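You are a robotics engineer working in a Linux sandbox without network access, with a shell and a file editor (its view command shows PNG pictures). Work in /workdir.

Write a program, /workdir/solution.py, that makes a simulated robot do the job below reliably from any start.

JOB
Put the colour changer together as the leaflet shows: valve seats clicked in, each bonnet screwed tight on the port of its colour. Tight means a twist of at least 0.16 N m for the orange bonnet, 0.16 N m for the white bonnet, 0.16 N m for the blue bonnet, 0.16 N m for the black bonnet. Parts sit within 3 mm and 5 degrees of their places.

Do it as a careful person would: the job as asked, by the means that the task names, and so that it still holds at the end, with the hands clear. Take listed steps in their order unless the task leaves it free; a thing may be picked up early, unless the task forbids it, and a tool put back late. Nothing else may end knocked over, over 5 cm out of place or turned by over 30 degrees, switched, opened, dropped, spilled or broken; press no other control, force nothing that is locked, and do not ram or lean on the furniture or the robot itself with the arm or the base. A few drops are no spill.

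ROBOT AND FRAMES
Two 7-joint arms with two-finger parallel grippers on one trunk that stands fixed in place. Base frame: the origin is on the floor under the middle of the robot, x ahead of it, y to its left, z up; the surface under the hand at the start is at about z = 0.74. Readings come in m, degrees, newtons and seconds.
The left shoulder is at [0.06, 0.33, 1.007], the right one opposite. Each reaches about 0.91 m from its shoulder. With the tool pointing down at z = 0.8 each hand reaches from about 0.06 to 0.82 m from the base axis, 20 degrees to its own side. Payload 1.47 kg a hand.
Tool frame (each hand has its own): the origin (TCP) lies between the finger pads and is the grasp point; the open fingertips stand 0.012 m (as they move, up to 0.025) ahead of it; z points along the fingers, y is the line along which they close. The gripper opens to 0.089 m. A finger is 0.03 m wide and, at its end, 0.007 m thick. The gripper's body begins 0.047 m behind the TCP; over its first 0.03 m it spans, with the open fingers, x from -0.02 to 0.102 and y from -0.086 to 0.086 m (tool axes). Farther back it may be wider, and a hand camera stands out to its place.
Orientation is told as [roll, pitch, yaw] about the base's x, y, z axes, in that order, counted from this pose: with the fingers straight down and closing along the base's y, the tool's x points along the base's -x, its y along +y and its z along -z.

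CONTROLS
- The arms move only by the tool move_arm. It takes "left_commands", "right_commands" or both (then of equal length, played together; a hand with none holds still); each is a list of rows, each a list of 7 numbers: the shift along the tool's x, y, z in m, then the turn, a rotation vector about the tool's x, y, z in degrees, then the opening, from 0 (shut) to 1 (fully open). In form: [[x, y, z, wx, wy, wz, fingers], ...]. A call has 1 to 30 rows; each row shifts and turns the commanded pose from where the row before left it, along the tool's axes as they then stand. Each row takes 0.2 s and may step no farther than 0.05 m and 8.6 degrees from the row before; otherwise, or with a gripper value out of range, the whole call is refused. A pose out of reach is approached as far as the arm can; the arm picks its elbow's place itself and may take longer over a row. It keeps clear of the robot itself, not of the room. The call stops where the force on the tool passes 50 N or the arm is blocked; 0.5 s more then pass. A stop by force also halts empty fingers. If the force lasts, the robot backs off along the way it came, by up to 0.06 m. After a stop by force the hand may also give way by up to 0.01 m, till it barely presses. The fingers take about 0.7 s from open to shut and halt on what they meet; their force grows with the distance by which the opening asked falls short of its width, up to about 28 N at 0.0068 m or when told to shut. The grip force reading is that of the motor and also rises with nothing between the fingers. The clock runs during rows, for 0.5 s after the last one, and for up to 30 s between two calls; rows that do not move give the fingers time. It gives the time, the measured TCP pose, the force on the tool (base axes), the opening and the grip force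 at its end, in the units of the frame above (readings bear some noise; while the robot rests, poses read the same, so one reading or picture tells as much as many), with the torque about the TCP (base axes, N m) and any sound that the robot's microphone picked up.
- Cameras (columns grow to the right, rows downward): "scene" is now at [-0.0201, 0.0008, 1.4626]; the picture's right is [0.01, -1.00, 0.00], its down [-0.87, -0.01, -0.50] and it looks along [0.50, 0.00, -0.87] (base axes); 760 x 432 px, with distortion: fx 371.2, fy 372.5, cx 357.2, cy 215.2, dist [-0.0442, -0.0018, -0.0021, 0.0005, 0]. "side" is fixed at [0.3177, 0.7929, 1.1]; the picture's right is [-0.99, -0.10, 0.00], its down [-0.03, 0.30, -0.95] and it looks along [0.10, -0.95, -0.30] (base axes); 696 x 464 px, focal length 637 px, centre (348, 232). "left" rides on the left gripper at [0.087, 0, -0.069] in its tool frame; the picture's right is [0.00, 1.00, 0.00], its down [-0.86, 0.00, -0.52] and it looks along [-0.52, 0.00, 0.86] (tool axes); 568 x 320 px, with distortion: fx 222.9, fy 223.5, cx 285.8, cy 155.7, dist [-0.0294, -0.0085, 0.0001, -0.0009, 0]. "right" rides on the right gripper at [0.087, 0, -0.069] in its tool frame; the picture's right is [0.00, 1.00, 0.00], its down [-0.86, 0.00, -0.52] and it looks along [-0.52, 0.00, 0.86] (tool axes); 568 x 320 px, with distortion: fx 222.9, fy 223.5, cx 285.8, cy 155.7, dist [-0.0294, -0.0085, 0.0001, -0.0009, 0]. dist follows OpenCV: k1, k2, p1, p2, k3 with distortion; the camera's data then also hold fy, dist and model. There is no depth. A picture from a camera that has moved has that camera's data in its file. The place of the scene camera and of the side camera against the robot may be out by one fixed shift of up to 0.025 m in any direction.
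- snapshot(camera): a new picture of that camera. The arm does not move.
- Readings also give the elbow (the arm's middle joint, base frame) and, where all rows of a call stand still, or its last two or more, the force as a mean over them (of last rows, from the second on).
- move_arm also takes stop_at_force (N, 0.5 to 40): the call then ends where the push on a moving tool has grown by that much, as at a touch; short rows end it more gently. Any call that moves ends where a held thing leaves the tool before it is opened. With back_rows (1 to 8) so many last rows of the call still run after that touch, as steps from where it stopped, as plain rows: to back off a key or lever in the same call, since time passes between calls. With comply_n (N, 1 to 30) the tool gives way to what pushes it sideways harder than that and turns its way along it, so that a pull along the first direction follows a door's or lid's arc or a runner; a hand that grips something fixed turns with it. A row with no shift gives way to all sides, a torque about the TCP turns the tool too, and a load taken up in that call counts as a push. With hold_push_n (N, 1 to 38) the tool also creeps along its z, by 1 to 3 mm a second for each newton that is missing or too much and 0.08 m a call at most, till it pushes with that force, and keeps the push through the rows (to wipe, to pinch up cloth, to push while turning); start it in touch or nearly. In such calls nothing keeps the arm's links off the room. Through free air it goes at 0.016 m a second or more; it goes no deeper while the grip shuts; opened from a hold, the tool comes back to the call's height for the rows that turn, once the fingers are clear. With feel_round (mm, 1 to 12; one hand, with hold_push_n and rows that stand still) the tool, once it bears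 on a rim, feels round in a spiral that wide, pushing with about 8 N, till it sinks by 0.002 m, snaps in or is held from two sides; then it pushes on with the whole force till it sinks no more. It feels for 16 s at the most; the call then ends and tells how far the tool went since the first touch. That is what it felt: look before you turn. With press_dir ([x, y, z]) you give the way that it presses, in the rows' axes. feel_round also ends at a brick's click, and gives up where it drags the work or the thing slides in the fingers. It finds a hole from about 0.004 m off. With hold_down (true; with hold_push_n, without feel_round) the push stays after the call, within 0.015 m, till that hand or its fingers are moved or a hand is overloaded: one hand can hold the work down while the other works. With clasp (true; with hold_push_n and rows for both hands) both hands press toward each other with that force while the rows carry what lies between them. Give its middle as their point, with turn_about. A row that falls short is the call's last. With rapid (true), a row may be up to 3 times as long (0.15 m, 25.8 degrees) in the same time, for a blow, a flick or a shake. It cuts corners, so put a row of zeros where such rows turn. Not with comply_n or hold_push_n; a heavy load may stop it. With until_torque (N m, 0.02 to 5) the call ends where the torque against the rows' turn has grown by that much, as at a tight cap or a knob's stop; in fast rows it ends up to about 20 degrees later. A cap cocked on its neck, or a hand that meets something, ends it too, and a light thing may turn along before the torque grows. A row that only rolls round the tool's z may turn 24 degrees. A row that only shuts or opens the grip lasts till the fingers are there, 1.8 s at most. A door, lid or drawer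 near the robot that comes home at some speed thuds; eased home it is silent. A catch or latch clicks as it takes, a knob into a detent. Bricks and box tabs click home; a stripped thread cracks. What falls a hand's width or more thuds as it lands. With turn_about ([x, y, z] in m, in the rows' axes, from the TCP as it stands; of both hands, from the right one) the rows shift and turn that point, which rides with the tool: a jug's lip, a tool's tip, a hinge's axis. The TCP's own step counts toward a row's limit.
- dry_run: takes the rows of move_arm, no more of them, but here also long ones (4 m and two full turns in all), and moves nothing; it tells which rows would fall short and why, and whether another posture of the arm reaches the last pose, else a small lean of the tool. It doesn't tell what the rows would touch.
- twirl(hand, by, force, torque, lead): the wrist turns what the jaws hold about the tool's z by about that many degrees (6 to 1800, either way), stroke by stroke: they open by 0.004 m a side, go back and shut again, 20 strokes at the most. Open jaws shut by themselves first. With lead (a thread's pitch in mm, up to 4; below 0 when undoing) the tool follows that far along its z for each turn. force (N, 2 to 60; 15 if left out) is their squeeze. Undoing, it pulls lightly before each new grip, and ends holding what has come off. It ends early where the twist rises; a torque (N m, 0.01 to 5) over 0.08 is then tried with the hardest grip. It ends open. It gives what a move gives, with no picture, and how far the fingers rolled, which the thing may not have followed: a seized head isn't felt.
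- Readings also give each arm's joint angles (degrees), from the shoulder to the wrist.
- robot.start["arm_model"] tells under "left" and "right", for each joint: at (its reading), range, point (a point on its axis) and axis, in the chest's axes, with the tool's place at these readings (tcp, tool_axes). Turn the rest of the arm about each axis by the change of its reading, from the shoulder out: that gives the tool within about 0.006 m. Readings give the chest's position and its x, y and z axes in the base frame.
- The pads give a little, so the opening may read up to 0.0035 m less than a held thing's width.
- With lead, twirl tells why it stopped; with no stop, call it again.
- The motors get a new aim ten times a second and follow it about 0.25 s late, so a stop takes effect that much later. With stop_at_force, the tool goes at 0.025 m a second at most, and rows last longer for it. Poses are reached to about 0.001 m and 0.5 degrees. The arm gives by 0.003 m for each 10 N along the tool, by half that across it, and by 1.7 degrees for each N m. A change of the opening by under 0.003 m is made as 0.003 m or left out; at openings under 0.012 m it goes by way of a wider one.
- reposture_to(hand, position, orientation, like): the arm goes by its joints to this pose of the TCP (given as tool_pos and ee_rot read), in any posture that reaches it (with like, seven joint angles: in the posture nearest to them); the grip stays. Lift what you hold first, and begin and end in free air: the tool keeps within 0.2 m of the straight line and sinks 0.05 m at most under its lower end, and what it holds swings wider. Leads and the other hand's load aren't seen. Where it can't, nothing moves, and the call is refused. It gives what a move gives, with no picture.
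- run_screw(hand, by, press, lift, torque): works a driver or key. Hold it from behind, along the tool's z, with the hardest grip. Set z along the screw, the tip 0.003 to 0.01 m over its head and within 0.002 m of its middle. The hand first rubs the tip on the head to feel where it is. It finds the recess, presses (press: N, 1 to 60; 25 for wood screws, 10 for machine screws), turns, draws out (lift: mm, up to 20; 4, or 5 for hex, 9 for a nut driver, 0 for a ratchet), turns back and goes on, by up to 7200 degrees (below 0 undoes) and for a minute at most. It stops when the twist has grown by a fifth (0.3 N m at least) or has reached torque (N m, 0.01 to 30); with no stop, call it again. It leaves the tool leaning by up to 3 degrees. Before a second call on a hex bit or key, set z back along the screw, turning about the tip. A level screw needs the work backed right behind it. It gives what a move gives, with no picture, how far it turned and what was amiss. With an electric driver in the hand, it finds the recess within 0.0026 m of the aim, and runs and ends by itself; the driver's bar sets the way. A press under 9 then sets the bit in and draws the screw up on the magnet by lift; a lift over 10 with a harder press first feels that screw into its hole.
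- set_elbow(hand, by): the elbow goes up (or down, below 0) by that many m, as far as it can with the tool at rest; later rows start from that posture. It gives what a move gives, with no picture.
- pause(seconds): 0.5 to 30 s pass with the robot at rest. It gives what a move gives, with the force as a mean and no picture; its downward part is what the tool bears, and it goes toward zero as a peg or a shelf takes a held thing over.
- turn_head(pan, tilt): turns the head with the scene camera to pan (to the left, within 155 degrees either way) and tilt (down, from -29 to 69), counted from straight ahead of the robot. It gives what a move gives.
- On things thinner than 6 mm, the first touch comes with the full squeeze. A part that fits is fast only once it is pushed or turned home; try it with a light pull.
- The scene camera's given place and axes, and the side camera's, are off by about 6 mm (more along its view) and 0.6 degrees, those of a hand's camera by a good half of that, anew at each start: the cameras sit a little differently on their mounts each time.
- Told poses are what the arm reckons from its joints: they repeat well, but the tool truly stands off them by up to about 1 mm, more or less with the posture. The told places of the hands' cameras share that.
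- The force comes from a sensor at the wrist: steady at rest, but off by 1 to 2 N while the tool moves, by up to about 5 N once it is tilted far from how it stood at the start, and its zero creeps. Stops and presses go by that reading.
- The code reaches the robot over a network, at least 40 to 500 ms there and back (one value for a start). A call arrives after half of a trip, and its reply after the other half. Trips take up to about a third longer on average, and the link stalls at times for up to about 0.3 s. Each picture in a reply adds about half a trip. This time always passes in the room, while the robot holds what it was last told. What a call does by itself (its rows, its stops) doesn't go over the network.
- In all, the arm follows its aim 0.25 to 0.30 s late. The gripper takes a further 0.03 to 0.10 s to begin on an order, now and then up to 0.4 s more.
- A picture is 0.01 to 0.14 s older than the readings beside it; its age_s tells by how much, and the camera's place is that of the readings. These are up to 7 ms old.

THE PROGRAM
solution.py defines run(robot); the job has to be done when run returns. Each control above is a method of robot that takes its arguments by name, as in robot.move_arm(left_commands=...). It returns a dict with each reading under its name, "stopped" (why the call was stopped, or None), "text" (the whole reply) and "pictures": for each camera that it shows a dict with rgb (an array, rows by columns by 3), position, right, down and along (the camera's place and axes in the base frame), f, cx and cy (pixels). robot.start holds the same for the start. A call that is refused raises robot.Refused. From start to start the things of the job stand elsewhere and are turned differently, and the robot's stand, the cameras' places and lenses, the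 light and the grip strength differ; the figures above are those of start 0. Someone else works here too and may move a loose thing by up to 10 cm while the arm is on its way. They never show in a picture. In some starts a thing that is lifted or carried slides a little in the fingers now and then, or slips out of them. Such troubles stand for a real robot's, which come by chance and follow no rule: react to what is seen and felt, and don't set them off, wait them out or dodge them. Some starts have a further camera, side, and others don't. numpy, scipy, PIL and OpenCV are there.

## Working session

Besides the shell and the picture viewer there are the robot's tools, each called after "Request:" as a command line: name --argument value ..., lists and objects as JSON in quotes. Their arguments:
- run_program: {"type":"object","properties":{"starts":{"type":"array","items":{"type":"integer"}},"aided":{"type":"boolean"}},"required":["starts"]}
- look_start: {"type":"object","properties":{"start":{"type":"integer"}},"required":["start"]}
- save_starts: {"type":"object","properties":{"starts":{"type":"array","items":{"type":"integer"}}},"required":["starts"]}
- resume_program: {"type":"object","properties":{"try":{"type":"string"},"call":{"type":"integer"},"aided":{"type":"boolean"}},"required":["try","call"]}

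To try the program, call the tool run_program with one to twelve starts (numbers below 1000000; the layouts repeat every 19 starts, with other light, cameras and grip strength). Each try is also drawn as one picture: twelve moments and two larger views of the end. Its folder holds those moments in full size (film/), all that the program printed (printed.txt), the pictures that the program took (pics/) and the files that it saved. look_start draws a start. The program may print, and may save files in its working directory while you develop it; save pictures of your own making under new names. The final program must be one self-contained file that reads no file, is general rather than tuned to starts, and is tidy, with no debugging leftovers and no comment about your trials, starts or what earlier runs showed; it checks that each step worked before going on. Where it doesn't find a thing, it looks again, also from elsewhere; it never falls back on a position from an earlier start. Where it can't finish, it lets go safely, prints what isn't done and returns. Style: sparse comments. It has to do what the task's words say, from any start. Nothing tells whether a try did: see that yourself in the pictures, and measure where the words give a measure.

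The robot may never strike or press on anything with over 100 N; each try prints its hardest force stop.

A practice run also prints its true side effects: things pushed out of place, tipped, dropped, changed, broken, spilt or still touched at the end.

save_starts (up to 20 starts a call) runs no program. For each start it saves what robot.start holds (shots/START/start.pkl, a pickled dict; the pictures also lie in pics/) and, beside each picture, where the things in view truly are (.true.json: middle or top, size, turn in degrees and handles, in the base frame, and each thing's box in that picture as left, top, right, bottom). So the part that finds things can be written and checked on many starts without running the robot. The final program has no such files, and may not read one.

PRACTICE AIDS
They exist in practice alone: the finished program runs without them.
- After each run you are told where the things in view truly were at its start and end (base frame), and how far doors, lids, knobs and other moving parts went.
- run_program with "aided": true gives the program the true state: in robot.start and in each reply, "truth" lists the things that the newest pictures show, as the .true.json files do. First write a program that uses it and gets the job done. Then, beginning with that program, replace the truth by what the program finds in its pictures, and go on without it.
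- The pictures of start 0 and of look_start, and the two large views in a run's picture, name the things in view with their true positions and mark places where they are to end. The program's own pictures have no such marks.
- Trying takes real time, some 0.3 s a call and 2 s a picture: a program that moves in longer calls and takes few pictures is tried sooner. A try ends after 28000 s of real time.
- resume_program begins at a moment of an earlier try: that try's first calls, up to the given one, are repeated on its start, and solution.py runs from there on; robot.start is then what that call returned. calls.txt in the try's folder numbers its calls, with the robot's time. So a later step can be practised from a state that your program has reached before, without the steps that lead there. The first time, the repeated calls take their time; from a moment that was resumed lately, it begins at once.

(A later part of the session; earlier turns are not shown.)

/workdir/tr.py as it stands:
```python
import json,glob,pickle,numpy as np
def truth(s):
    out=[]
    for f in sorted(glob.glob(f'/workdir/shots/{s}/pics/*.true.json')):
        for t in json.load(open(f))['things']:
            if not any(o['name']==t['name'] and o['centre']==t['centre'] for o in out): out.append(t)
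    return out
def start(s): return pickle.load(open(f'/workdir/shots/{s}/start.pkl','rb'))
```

```bash
cd /workdir; cut -c1-230 runs/020_start6/log.txt | grep -vE '^[0-9]* (PIC|ELBOW)' | awk '$1>560 && $1<1180' | head -90; tail -1 runs/020_start6/log.txt
```

```text
572   turn_bonnet r until=0.08 [487.6 103.3 857.1] F [ 2.4  1.9 -0.2] tz 0.04 w 0.0343  
595   turn_bonnet r until=0.08 [487.8 103.4 855.8] F [ 3.3 -0.9 -0.1] tz 0.04 w 0.0347  
619   turn_bonnet r until=0.08 [487.4 103.8 854.2] F [-2.7 -1.7  0.1] tz 0.04 w 0.0343  
623   turn_bonnet r until=0.08 [487.9 104.  853.9] F [ 0.7  0.5 -2.1] tz -0.03 w 0.0343  
647   turn_bonnet r until=0.08 [487.9 104.1 853.8] F [4.3 1.8 0. ] tz 0.04 w 0.0343  
649   turn_bonnet r until=0.08 [488.  103.7 853.6] F [1.3 0.9 0.4] tz -0.12 w 0.0343  10 : the torque grew by the amount asked 
652 turn_bonnet 1058.8065
661   feel_top r stop_=3 [487.  104.2 872.5] F [ 0.5 -0.1  0.7] tz 0.0 w 0.0  12 :  
662 feel_top 0.0012
673   grasp_bonnet r stop_=5 [486.9 104.  854.1] F [ 0.  -0.1 -0.1] tz 0.01 w 0.0459  
686 tighten True [-0.01, 0.14, 0.19, 0.19, 0.24, 0.0, 0.0]
686 fit DONE orange bonnet orange
686 fell_home False
695 examine <white bonnet [341.4  36.8 757.5] t91 s0.40 err [-0.6 -0.2 -0.5] tilt 91/90>
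695 prepare <move right sl-90 L0 op46 port0 short0 c4.8 roll 264>123 put[307.2  57.  775.7] <white bonnet [341.4  36.8 757.5] t91 s0.57 err [-0.6 -0.2 -0.5] tilt 91/90>>
709   pick r stop_=5 [342.8  35.8 775.8] F [ 0.  -0.2 -0.5] tz 0.01 w 0.0456  
712 check_grip <white bonnet [340.4  36.3 772.4] t91 s0.00 err [-0.6  0.3  0.4] tilt 91/89>
721   set_down r stop_=3 [306.9  57.6 776.5] F [ 0.2 -0.3 -0.3] tz 0.0 w 0.034  13 :  
724 fell_home False
732 examine <white bonnet [307.4  58.3 757.1] t91 s0.38 err [ 0.4  0.3 -0.9] tilt 91/90>
732 prepare <move right sl-45 L0 op46 port0 short0 c1.2 roll 120>167 put[316.8  78.1 790.7] <white bonnet [307.4  58.3 757.1] t91 s0.00 err [ 0.4  0.3 -0.9] tilt 91/90>>
744   pick r stop_=5 [286.6  57.9 769.2] F [-1.   0.2  0.7] tz -0.01 w 0.0459  
748 check_grip <white bonnet [306.6  58.1 771.1] t91 s0.00 err [-0.4  0.1 -0.9] tilt 91/90>
759   set_down r stop_=3 [316.6  78.  790.3] F [0.5 0.5 0.2] tz 0.0 w 0.0343  11 :  
761 fell_home False
764 prepare <move right sl0 L0 op46 port1 short0 c0.1 roll 182>184 put[487.5  42.  853.4] <white bonnet [307.6  69.2 768.9] t0 s0.00 err [-0.4  1.2 -1.1] tilt 0/0>>
772   pick r stop_=5 [307.9  69.1 804.5] F [-0.4  0.   0. ] tz 0.01 w 0.0459  
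775 TESTDROP
779 EXC enter Setback('the white bonnet slipped out of the right hand')
780 fell_home False
783 detect <white bonnet [479.2  27.2 805.5] t90 s0.24 err [96.2 -3.8 47.5] tilt 90/90> <white bonnet [ 357.8 -132.9  757.4] t90 s0.22 err [ -25.2 -163.9   -0.6] tilt 90/90>
794 examine None
805 examine None
815 detect <white bonnet [459.8  23.2 805.7] t90 s0.28 err [76.8 -7.8 47.7] tilt 90/90> <white bonnet [470.3 -40.  817.4] t0 s0.26 err [ 87.3 -71.   59.4] tilt 0/90> <white bonnet [ 458.9 -261.8  757.5] t90 s0.24 err [  75.9 -292.
827 examine None
836 examine None
841 detect <white bonnet [382.7  32.1 757.5] t90 s0.60 err [-0.3  1.1 -0.5] tilt 90/90>
841 survey bon0.62 bon0.60 [487.6  11.  788. ]
857 examine <white bonnet [382.9  31.4 757.2] t91 s0.40 err [-0.1  0.4 -0.8] tilt 91/90>
862 detect <black bonnet [190.6  18.2 757.5] t90 s0.21 err [-242.4  -25.8   -0.5] tilt 90/90>
870 REPOSTURE left
875 examine None
879 detect <black bonnet [432.1  44.6 757.4] t90 s0.38 err [-0.9  0.6 -0.6] tilt 90/90> <black bonnet [191.9 129.1 757.5] t90 s0.21 err [-241.1   85.1   -0.5] tilt 90/90>
888 examine <black bonnet [432.6  44.5 756.7] t90 s0.38 err [-0.4  0.5 -1.3] tilt 90/90>
899 examine <white bonnet [382.8  31.5 757.1] t91 s0.41 err [-0.2  0.5 -0.9] tilt 91/90>
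899 prepare <move left sl-45 L0 op46 port0 short0 c1.2 roll 225>283 put[342.4  63.1 790.8] <white bonnet [382.8  31.5 757.1] t91 s0.60 err [-0.2  0.5 -0.9] tilt 91/90>>
906   pick l stop_=5 [360.3  31.9 769.6] F [ 1.8  0.8 -0.2] tz -0.07 w 0.0456  
909 check_grip <white bonnet [382.7  31.8 772. ] t91 s0.00 err [-0.3 -0.2 -0. ] tilt 91/89>
909 TESTDROP
914 fell_home False
918 detect <white bonnet [332.   34.7 769.5] t180 s0.43 err [-1.   0.7  0.5] tilt 180/180> <white bonnet [337.  -46.2 767.4] t90 s0.28 err [  4.  -80.2  -1.6] tilt 90/180> <white bonnet [462.5  28.  805.3] t90 s0.25 err [129.5  -6
930 examine <white bonnet [332.   34.5 769.4] t180 s0.41 err [-1.   0.5  0.4] tilt 180/180>
950 examine <white bonnet [331.9  34.3 769.6] t180 s0.38 err [-1.1  0.3  0.6] tilt 180/180>
950 prepare <move right sl-110 L0 op46 port0 short4 c2.8 roll 51>126 put[332.7  52.  775. ] <white bonnet [331.9  34.3 769.6] t180 s0.43 err [-1.1  0.3  0.6] tilt 180/180>>
962   pick r stop_=5 [328.7  46.4 767.4] F [-0.4  1.2  0.5] tz 0.01 w 0.0462  
966 check_grip <white bonnet [332.   34.7 784.3] t180 s0.00 err [ 0.   0.7 -0.7] tilt 180/180>
976   set_down r stop_=3 [333.6  52.7 778.2] F [-0.2 -0.9  0.3] tz 0.0 w 0.0343  9 :  
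978 fell_home False
989 examine <white bonnet [322.1  52.6 757. ] t90 s0.39 err [-0.9 -0.4 -1. ] tilt 90/90>
989 prepare <move right sl-45 L0 op46 port0 short0 c1.3 roll 122>186 put[342.4  63.1 790.8] <white bonnet [322.1  52.6 757. ] t90 s0.00 err [-0.9 -0.4 -1. ] tilt 90/90>>
993 REPOSTURE right
1006   pick r stop_=5 [300.6  52.4 769.9] F [-1.2  0.5  0.2] tz -0.05 w 0.0459  
1008 check_grip <white bonnet [322.1  51.9 771.7] t90 s0.00 err [-0.9 -0.1 -0.3] tilt 90/89>
1019   set_down r stop_=3 [342.1  63.4 791.9] F [0.3 0.4 0.4] tz 0.0 w 0.034  11 :  
1022 fell_home False
1025 prepare <move right sl0 L0 op46 port1 short0 c0.1 roll 186>184 put[487.5  42.  853.4] <white bonnet [335.5  52.9 769.4] t0 s0.00 err [-0.5  1.9 -0.6] tilt 0/0>>
1032   pick r stop_=5 [334.9  52.7 804.7] F [-0.2  0.1  0.1] tz 0.01 w 0.0462  
1037 check_grip <white bonnet [413.4  41.8 817.3] t0 s0.00 err [1.4 1.8 0.3] tilt 0/1>
1043   enter r stop_=4 [488.3  42.2 859.3] F [ 3.1  0.8 -0.4] tz 0.01 w 0.0343  19 :  
1043 enter 0.0059
1061   turn_bonnet r until=0.08 [487.6  41.7 857.5] F [0.8 0.9 0.1] tz 0.01 w 0.0347  
1085   turn_bonnet r until=0.08 [487.5  41.1 857.1] F [ 0.7 -2.3  0. ] tz 0.04 w 0.0347  
1110   turn_bonnet r until=0.08 [487.8  42.3 856.6] F [ 0.8  0.7 -1.9] tz -0.03 w 0.0343  
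1132   turn_bonnet r until=0.08 [487.8  41.8 855.6] F [-1.2 -0.3 -0.3] tz -0.08 w 0.0347  25 : the torque grew by the amount asked 
1135 turn_bonnet 1056.9513
1144   feel_top r stop_=3 [487.3  42.7 872.3] F [-0.1  0.2  0. ] tz 0.01 w 0.0  12 :  
1145 feel_top 0.0010
1156   grasp_bonnet r stop_=5 [487.5  41.9 852.6] F [-0.1 -0.2  0.1] tz 0.01 w 0.0456  
1171 tighten True [0.0, 0.12, 0.12, 0.17, 0.21, 0.22, 0.27, 0.02, 0.01]
1171 fit DONE white bonnet white
1171 fell_home False
1610 END cpu 53.146507818
```

```bash
cd /workdir; cut -c1-230 runs/020_start3/log.txt | grep -vE '^[0-9]* (PIC|ELBOW)' | head -60; cat t11.py; ls runs/020_start3
```

```text
12 detect <orange bonnet [678.2 224.9 757.5] t90 s0.76 err [13.2 21.9  0.5] tilt 90/90> <blue bonnet [ 602.1 -207.3  757.5] t90 s0.74 err [11.1 21.7  0.5] tilt 90/90> <black bonnet [385.3 104.8 757.5] t90 s0.69 err [11.3 20.8  0.5
12 survey bon0.76 bon0.74 bon0.69 spr0.58 bon0.55 spr0.54 spr0.54 sea0.45 nee0.51 sea0.42 str0.33 sea0.40 nee0.23 nee0.23 [649.3 -19.2 788. ]
12 fell_home False
53 prepare <move left sl0 L0 op34 port1 short0 c0.6 roll 65>71 put[637.9  52.8 829. ] <valve seat [546.1 -10.4 751.9] t0 s0.42 err [-0.9 -0.4 -0.1] tilt 0/0>>
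62   pick l stop_=5 [546.2  -9.4 780.9] F [ 0.4 -0.4  0.3] tz 0.01 w 0.034  
68 fell_home False
71 detect <valve seat [494.5 -13.3 752. ] t0 s0.45 err [-0.5 -0.3  0. ] tilt 0/0>
80 examine <valve seat [494.2 -13.2 751.7] t0 s0.42 err [-0.8 -0.2 -0.3] tilt 0/0>
88 prepare <move left sl0 L0 op34 port1 short0 c0.6 roll 158>161 put[637.9  52.8 829. ] <valve seat [494.3 -13.6 751.7] t0 s0.45 err [-0.7 -0.6 -0.3] tilt 0/0>>
93   pick l stop_=5 [494.1 -13.3 780.5] F [0.  0.  0.5] tz 0.02 w 0.0337  
98 check_grip <valve seat [562.5  53.4 781.9] t0 s0.00 err [-0.5 -0.6 -1.1] tilt 0/0>
106   enter l stop_=4 [638.1  52.7 839.1] F [ 0.1  0.  -0.1] tz 0.01 w 0.0229  11 :  
109   enter l hold_=8 feel_=5 [637.6  53.4 830. ] F [-0.3 -0.2  1.6] tz 0.02 w 0.0223  10 : it sank    since the first touch=[-0.0007, 0.0003, -0.009]
109 enter 0.0006
117   feel_top l stop_=3 [638.   52.5 837.7] F [ 0.3 -0.1  0.6] tz 0.01 w 0.0  13 :  
121   feel_top l hold_=37 [638.5  52.8 836.4] F [-18.7   9.9  37. ] tz 0.04 w 0.0  snap
122 feel_top 0.0001
122 fit DONE valve seat orange
122 fell_home False
127 prepare <move left sl0 L0 op34 port1 short0 c0.6 roll 164>165 put[638.   -9.2 829. ] <valve seat [487.6 -82.3 751.7] t0 s0.45 err [-0.4 -0.3 -0.3] tilt 0/0>>
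133   pick l stop_=5 [487.7 -83.4 779.1] F [ 0.2 -0.1  0.2] tz 0.01 w 0.034  
140 check_grip <valve seat [561.5 -10.3 766.5] t0 s0.00 err [-0.5 -0.3 -0.5] tilt 0/0>
140 TESTDROP
145 EXC enter Setback('the valve seat slipped out of the left hand')
146 fell_home False
149 detect <valve seat [525.1 -11.3 752. ] t0 s0.48 err [ 0.1 -0.3 -0. ] tilt 0/0> <valve seat [611.5 -18.6 799.9] t0 s0.23 err [-26.5 -71.6  -0.1] tilt 0/0> <valve seat [ 618.2 -102.5  798. ] t80 s0.21 err [ 93.2 -91.5  46. ] til
159 examine <valve seat [524.9 -11.  751.5] t0 s0.43 err [-0.1  0.  -0.5] tilt 0/0>
165 detect <piston needle [737.5 298.7 751.3] t92 s0.25 err [246.5 451.7 -20.7] tilt 92/0> <piston needle [652.3 283.7 749.5] t65 s0.23 err [161.3 436.7 -22.5] tilt 65/0>
177 examine None
189 examine None
198 detect <piston needle [ 492.6 -255.1  771.9] t0 s0.22 err [-2.4 -2.1 -0.1] tilt 0/0>
203 detect <piston needle [ 494.1 -253.4  772. ] t0 s0.17 err [-0.9 -0.4 -0. ] tilt 0/0>
203 survey bon0.76 bon0.74 bon0.69 spr0.58 bon0.55 spr0.54 spr0.54 str0.33 sea0.40 nee0.23 nee0.23 sea0.48 nee0.17 [638.  -40.2 788. ]
237 prepare <move right sl0 L0 op34 port1 short0 c0.6 roll 70>76 put[637.8  -8.6 829. ] <valve seat [524.5 -10.6 751.5] t0 s0.48 err [-0.5  0.4 -0.5] tilt 0/0>>
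245   pick r stop_=5 [525.1 -11.1 780.7] F [-0.1  0.2  0.5] tz -0.01 w 0.0337  
250 check_grip <valve seat [562.6  -7.  766.7] t0 s0.00 err [-0.4  1.  -0.3] tilt 0/0>
258   enter r stop_=4 [637.7  -9.3 838.5] F [-0.6  0.3 -0.1] tz -0.01 w 0.0223  12 :  
261   enter r hold_=8 feel_=5 [637.7  -9.3 829.7] F [-0.1  0.2  2. ] tz -0.02 w 0.022  10 : it sank    since the first touch=[-0.0005, -0.0004, -0.0089]
261 enter 0.0007
273   feel_top r stop_=3 [637.7  -8.  837.5] F [-0.1 -0.3  0.9] tz -0.01 w 0.0  11 :  
276   feel_top r hold_=37 [638.6  -7.4 836.5] F [-17.3  -8.7  37. ] tz -0.03 w 0.0  snap
278 feel_top 0.0002
278 fit DONE valve seat white
278 fell_home False
281 prepare <move right sl0 L0 op34 port1 short0 c0.6 roll 73>66 put[637.8 -70.6 829. ] <valve seat [490.6 136.1 751.9] t0 s0.40 err [-0.4  0.1 -0.1] tilt 0/0>>
289   pick r stop_=5 [491.  135.8 780.5] F [-0.2  0.1  0.4] tz -0.02 w 0.034  
291 TESTDROP
295 EXC enter Setback('the valve seat slipped out of the right hand')
296 fell_home False
299 detect <valve seat [ 555.9 -104.5  749.9] t79 s0.37 err [-0.1 -0.5 -0.1] tilt 79/79> <valve seat [622.4 -12.9 800. ] t0 s0.23 err [-15.6  -3.9  -0. ] tilt 0/0> <valve seat [ 512.9 -152.6  761.9] t0 s0.20 err [-43.1 -48.6  11.9
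309 examine <valve seat [ 555.6 -104.1  749.8] t79 s0.30 err [-0.4 -0.1 -0.2] tilt 79/79>
321 examine <valve seat [ 555.8 -104.1  749.7] t79 s0.30 err [-0.2 -0.1 -0.3] tilt 79/79>
321 prepare <move right sl70 L0 op34 port1 short0 c2.2 roll 119>124 put[620.8 -60.8 814.6] <valve seat [ 555.8 -104.1  749.7] t79 s0.37 err [-0.2 -0.1 -0.3] tilt 79/79>>
332   pick r stop_=5 [ 563.5 -110.4  771.6] F [-0.4 -0.1  0.2] tz -0.02 w 0.0337  
339 check_grip <valve seat [562.1 -70.8 779.8] t0 s0.00 err [ 0.1 -0.8 -1.2] tilt 0/0>
341 TESTDROP
345 EXC enter Setback('the valve seat slipped out of the right hand')
358 fell_home False
366 detect <valve seat [702.6 -45.9 752. ] t0 s0.30 err [ 1.6 -2.9  2. ] tilt 0/79> <valve seat [ 607.3 -159.2  750.1] t79 s0.31 err [ -93.7 -116.2    0.1] tilt 79/79> <valve seat [ 658.3 -146.7  800.2] t0 s0.25 err [ -42.7 -103.7
377 examine <valve seat [700.2 -43.2 750. ] t79 s0.47 err [-0.8 -0.2 -0. ] tilt 79/79>
from t9 import *
D=rdata(sys.argv[1]); ims=[]
for i in map(int,sys.argv[2:]):
    d=D[i]; v=dview(d); im=v.rgb[...,::-1].copy(); cv2.putText(im,f"{i} t{d['t']:.0f} {d['tag'][-40:]}",(2,12),0,.45,(0,0,255)); ims.append(im)
mont(ims,3 if len(ims)>4 else 2,'v/a.png')
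calls.txt
data.pkl
film
film.png
log.txt
pics
printed.txt
solution.py
```

```bash
cd /workdir; grep -E '^(39[0-9]|4[01][0-9]|42[0-9]) PIC' runs/020_start1/log.txt; grep -E '^(3[5-9][0-9]) PIC' runs/020_start3/log.txt | head; cat t9.py | head -30; cat t8.py
```

```text
399 PIC33 advance/enter/check_grip
408 PIC34 advance/fell_home/look
414 PIC35 advance/fell_home/look
421 PIC36 advance/prepare/find/look_for/look
426 PIC37 advance/prepare/find/look_for/confirm/locate/examine/look
352 PIC41 advance/fell_home/look
358 PIC42 advance/fell_home/look
366 PIC43 advance/prepare/find/look_for/look
371 PIC44 advance/prepare/find/look_for/confirm/locate/examine/look
377 PIC45 advance/prepare/find/look_for/confirm/locate/examine/look
381 PIC46 advance/prepare/locate/examine/look
388 PIC47 advance/prepare/locate/examine/look
392 PIC48 advance/prepare/locate/examine/look
399 PIC49 advance/prepare/locate/examine/look
from dev import *
import sys
def ev(v,p,size=190,text=''):
    view, outline = v.suited_to(p.kind), v.outline_of(p)
    uv, normal = view.project(outline)
    suits, contrast, seen = (e[0] for e in view.evidence(outline, uv[None], normal, 1.3))
    c=v.pixels(p.centre); k=size/2/(max(.024,p.kind.half*1.5)/v.pixel_size(p.centre))
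    A=np.array([[k,0,size/2-k*c[0]],[0,k,size/2-k*c[1]]])
    im=cv2.warpAffine(v.rgb[...,::-1].copy(),A,(size,size),flags=cv2.INTER_CUBIC)
    for q,s,ct,se in zip(uv,suits,contrast,seen):
        q=A@[*q,1]; col=(255,0,255) if se<.5 else (0,0,255) if s<.35 else (255,128,0) if ct<.12 else (0,255,0)
        cv2.circle(im,(int(round(q[0])),int(round(q[1]))),1,col,-1)
    cv2.putText(im,f'{p.score:.2f} {text}',(2,12),0,.45,(0,0,255)); return im
if __name__=='__main__':
  res={}
  for r in RUNS:
    D=drops(r); W,_,_=world_of(D)
    for i,d in enumerate(D):
        if d['tag'] in('pre','close'):
            v=hview(d)
            for t in d['truth']:
                if t['name'] not in BY: continue
                p=tpart(t); nm=t['name']
                if p.kind is NEEDLE and t['tilt']<20: p.sunk_to=STAND_TOP+.023
                if np.linalg.norm(p.centre-v.place)>.26 or lookup(v.clear,v.pixels(part_points(p,.003))).min()<.5: continue
                if t['tilt']>20:
                    c=search(v,p.kind,v.pixels(p.centre),rests(p.kind,STAND_TOP if p.centre[2]>TABLE+p.kind.radius+.007 and p.kind is SPRING else TABLE))
                    if not c: print('none',r,i,t); continue
                    q=c[0]; nm+=' lying'*('bonn' not in nm)
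                else: q=refine(p,[v])
from dev import *
from tr import start,truth
import sys
class FR:
    def __init__(s,S): s.start=S
def mkworld(s):
    S=start(s); v=mkview(S['pictures']['scene']); T=truth(s)
    W=World(); m=find_manifold(v); m=settle(v,ring_outline,m,(2,1.5),(.02,.02,.02,.05))
    tm=np.array([min((.488,.538,.588,.638),key=lambda a:abs(a-m.centre[0])),min((-.04,.01,.06,.11),key=lambda a:abs(a-m.centre[1])),BLOCK_TOP])
    v.place=v.place+tm-m.centre; W.manifold=Fixture(tm,0.); W.take_survey(v)
    st=[t for t in T if t['name']=='needle stand']
    if st: W.stand=Fixture(np.array([*st[0]['centre'][:2],STAND_TOP]),np.radians(st[0]['yaw']+90))
    W.loose=[]; return W
def load(s):
    try: C=pickle.load(open('worlds.pkl','rb'))
    except Exception: C={}
    if s not in C: C[s]=mkworld(s).__dict__; pickle.dump(C,open('worlds.pkl','wb'))
    W=World(); W.__dict__.update(C[s]); W.loose=[tpart(t) for t in truth(s) if t['name'] in BY]
    arms=[Arm(FR(start(s)),side) for side in ('left','right')]
    return W,arms
STEPS_=[(k,p) for k in (SEAT,NEEDLE,SPRING) for p in ('orange','white','blue')]+[(STRAINER,'black')]+[(k,p) for p,k in BONNETS.items()]
if __name__=='__main__':
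  for s in map(int,sys.argv[1:]):
    W,arms=load(s); P=Planner(W,arms); out=[]; t0=time.time(); worst=0
    for kind,port in STEPS_:
        txt=''
        for it in range(5):
            t1=time.time()
            c=sorted([p for p in W.loose if p.kind is kind],key=lambda p:np.linalg.norm(p.centre-W.manifold.port(port)))
            if not c: txt+='?'; W.fitted[port].append(kind); break
            p=c[0]; m=P.plan(p,port); worst=max(worst,time.time()-t1)
            if m is None: txt+='X'; W.loose.remove(p); W.fitted[port].append(kind); print('  fail',kind.name,port,p.centre,p.axis); break
            txt+=f'{m.arm.side[0]}{m.grip.slant}{"L"*bool(m.grip.lengthwise)}({m.cost:.0f})'
            m.arm.pose=m.put; m.arm.mount_error=np.zeros(6); W.loose.remove(p)
            if m.into_port: W.fitted[port].append(kind); break
            q=m.grip.part(m.put); q.centre[2]=TABLE+(kind.half if q.tilt<20 else kind.radius); W.loose.append(q)
        out.append(txt)
    print(s,W.manifold.centre[:2],' '.join(out),f'{time.time()-t0:.0f}s worst {worst:.1f}')
```

```bash
cd /workdir; python3 t11.py 020_start1 34 35 36 37; cp v/a.png v/b.png; python3 t11.py 020_start3 41 43 44 45
```

```text
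(no output)
```

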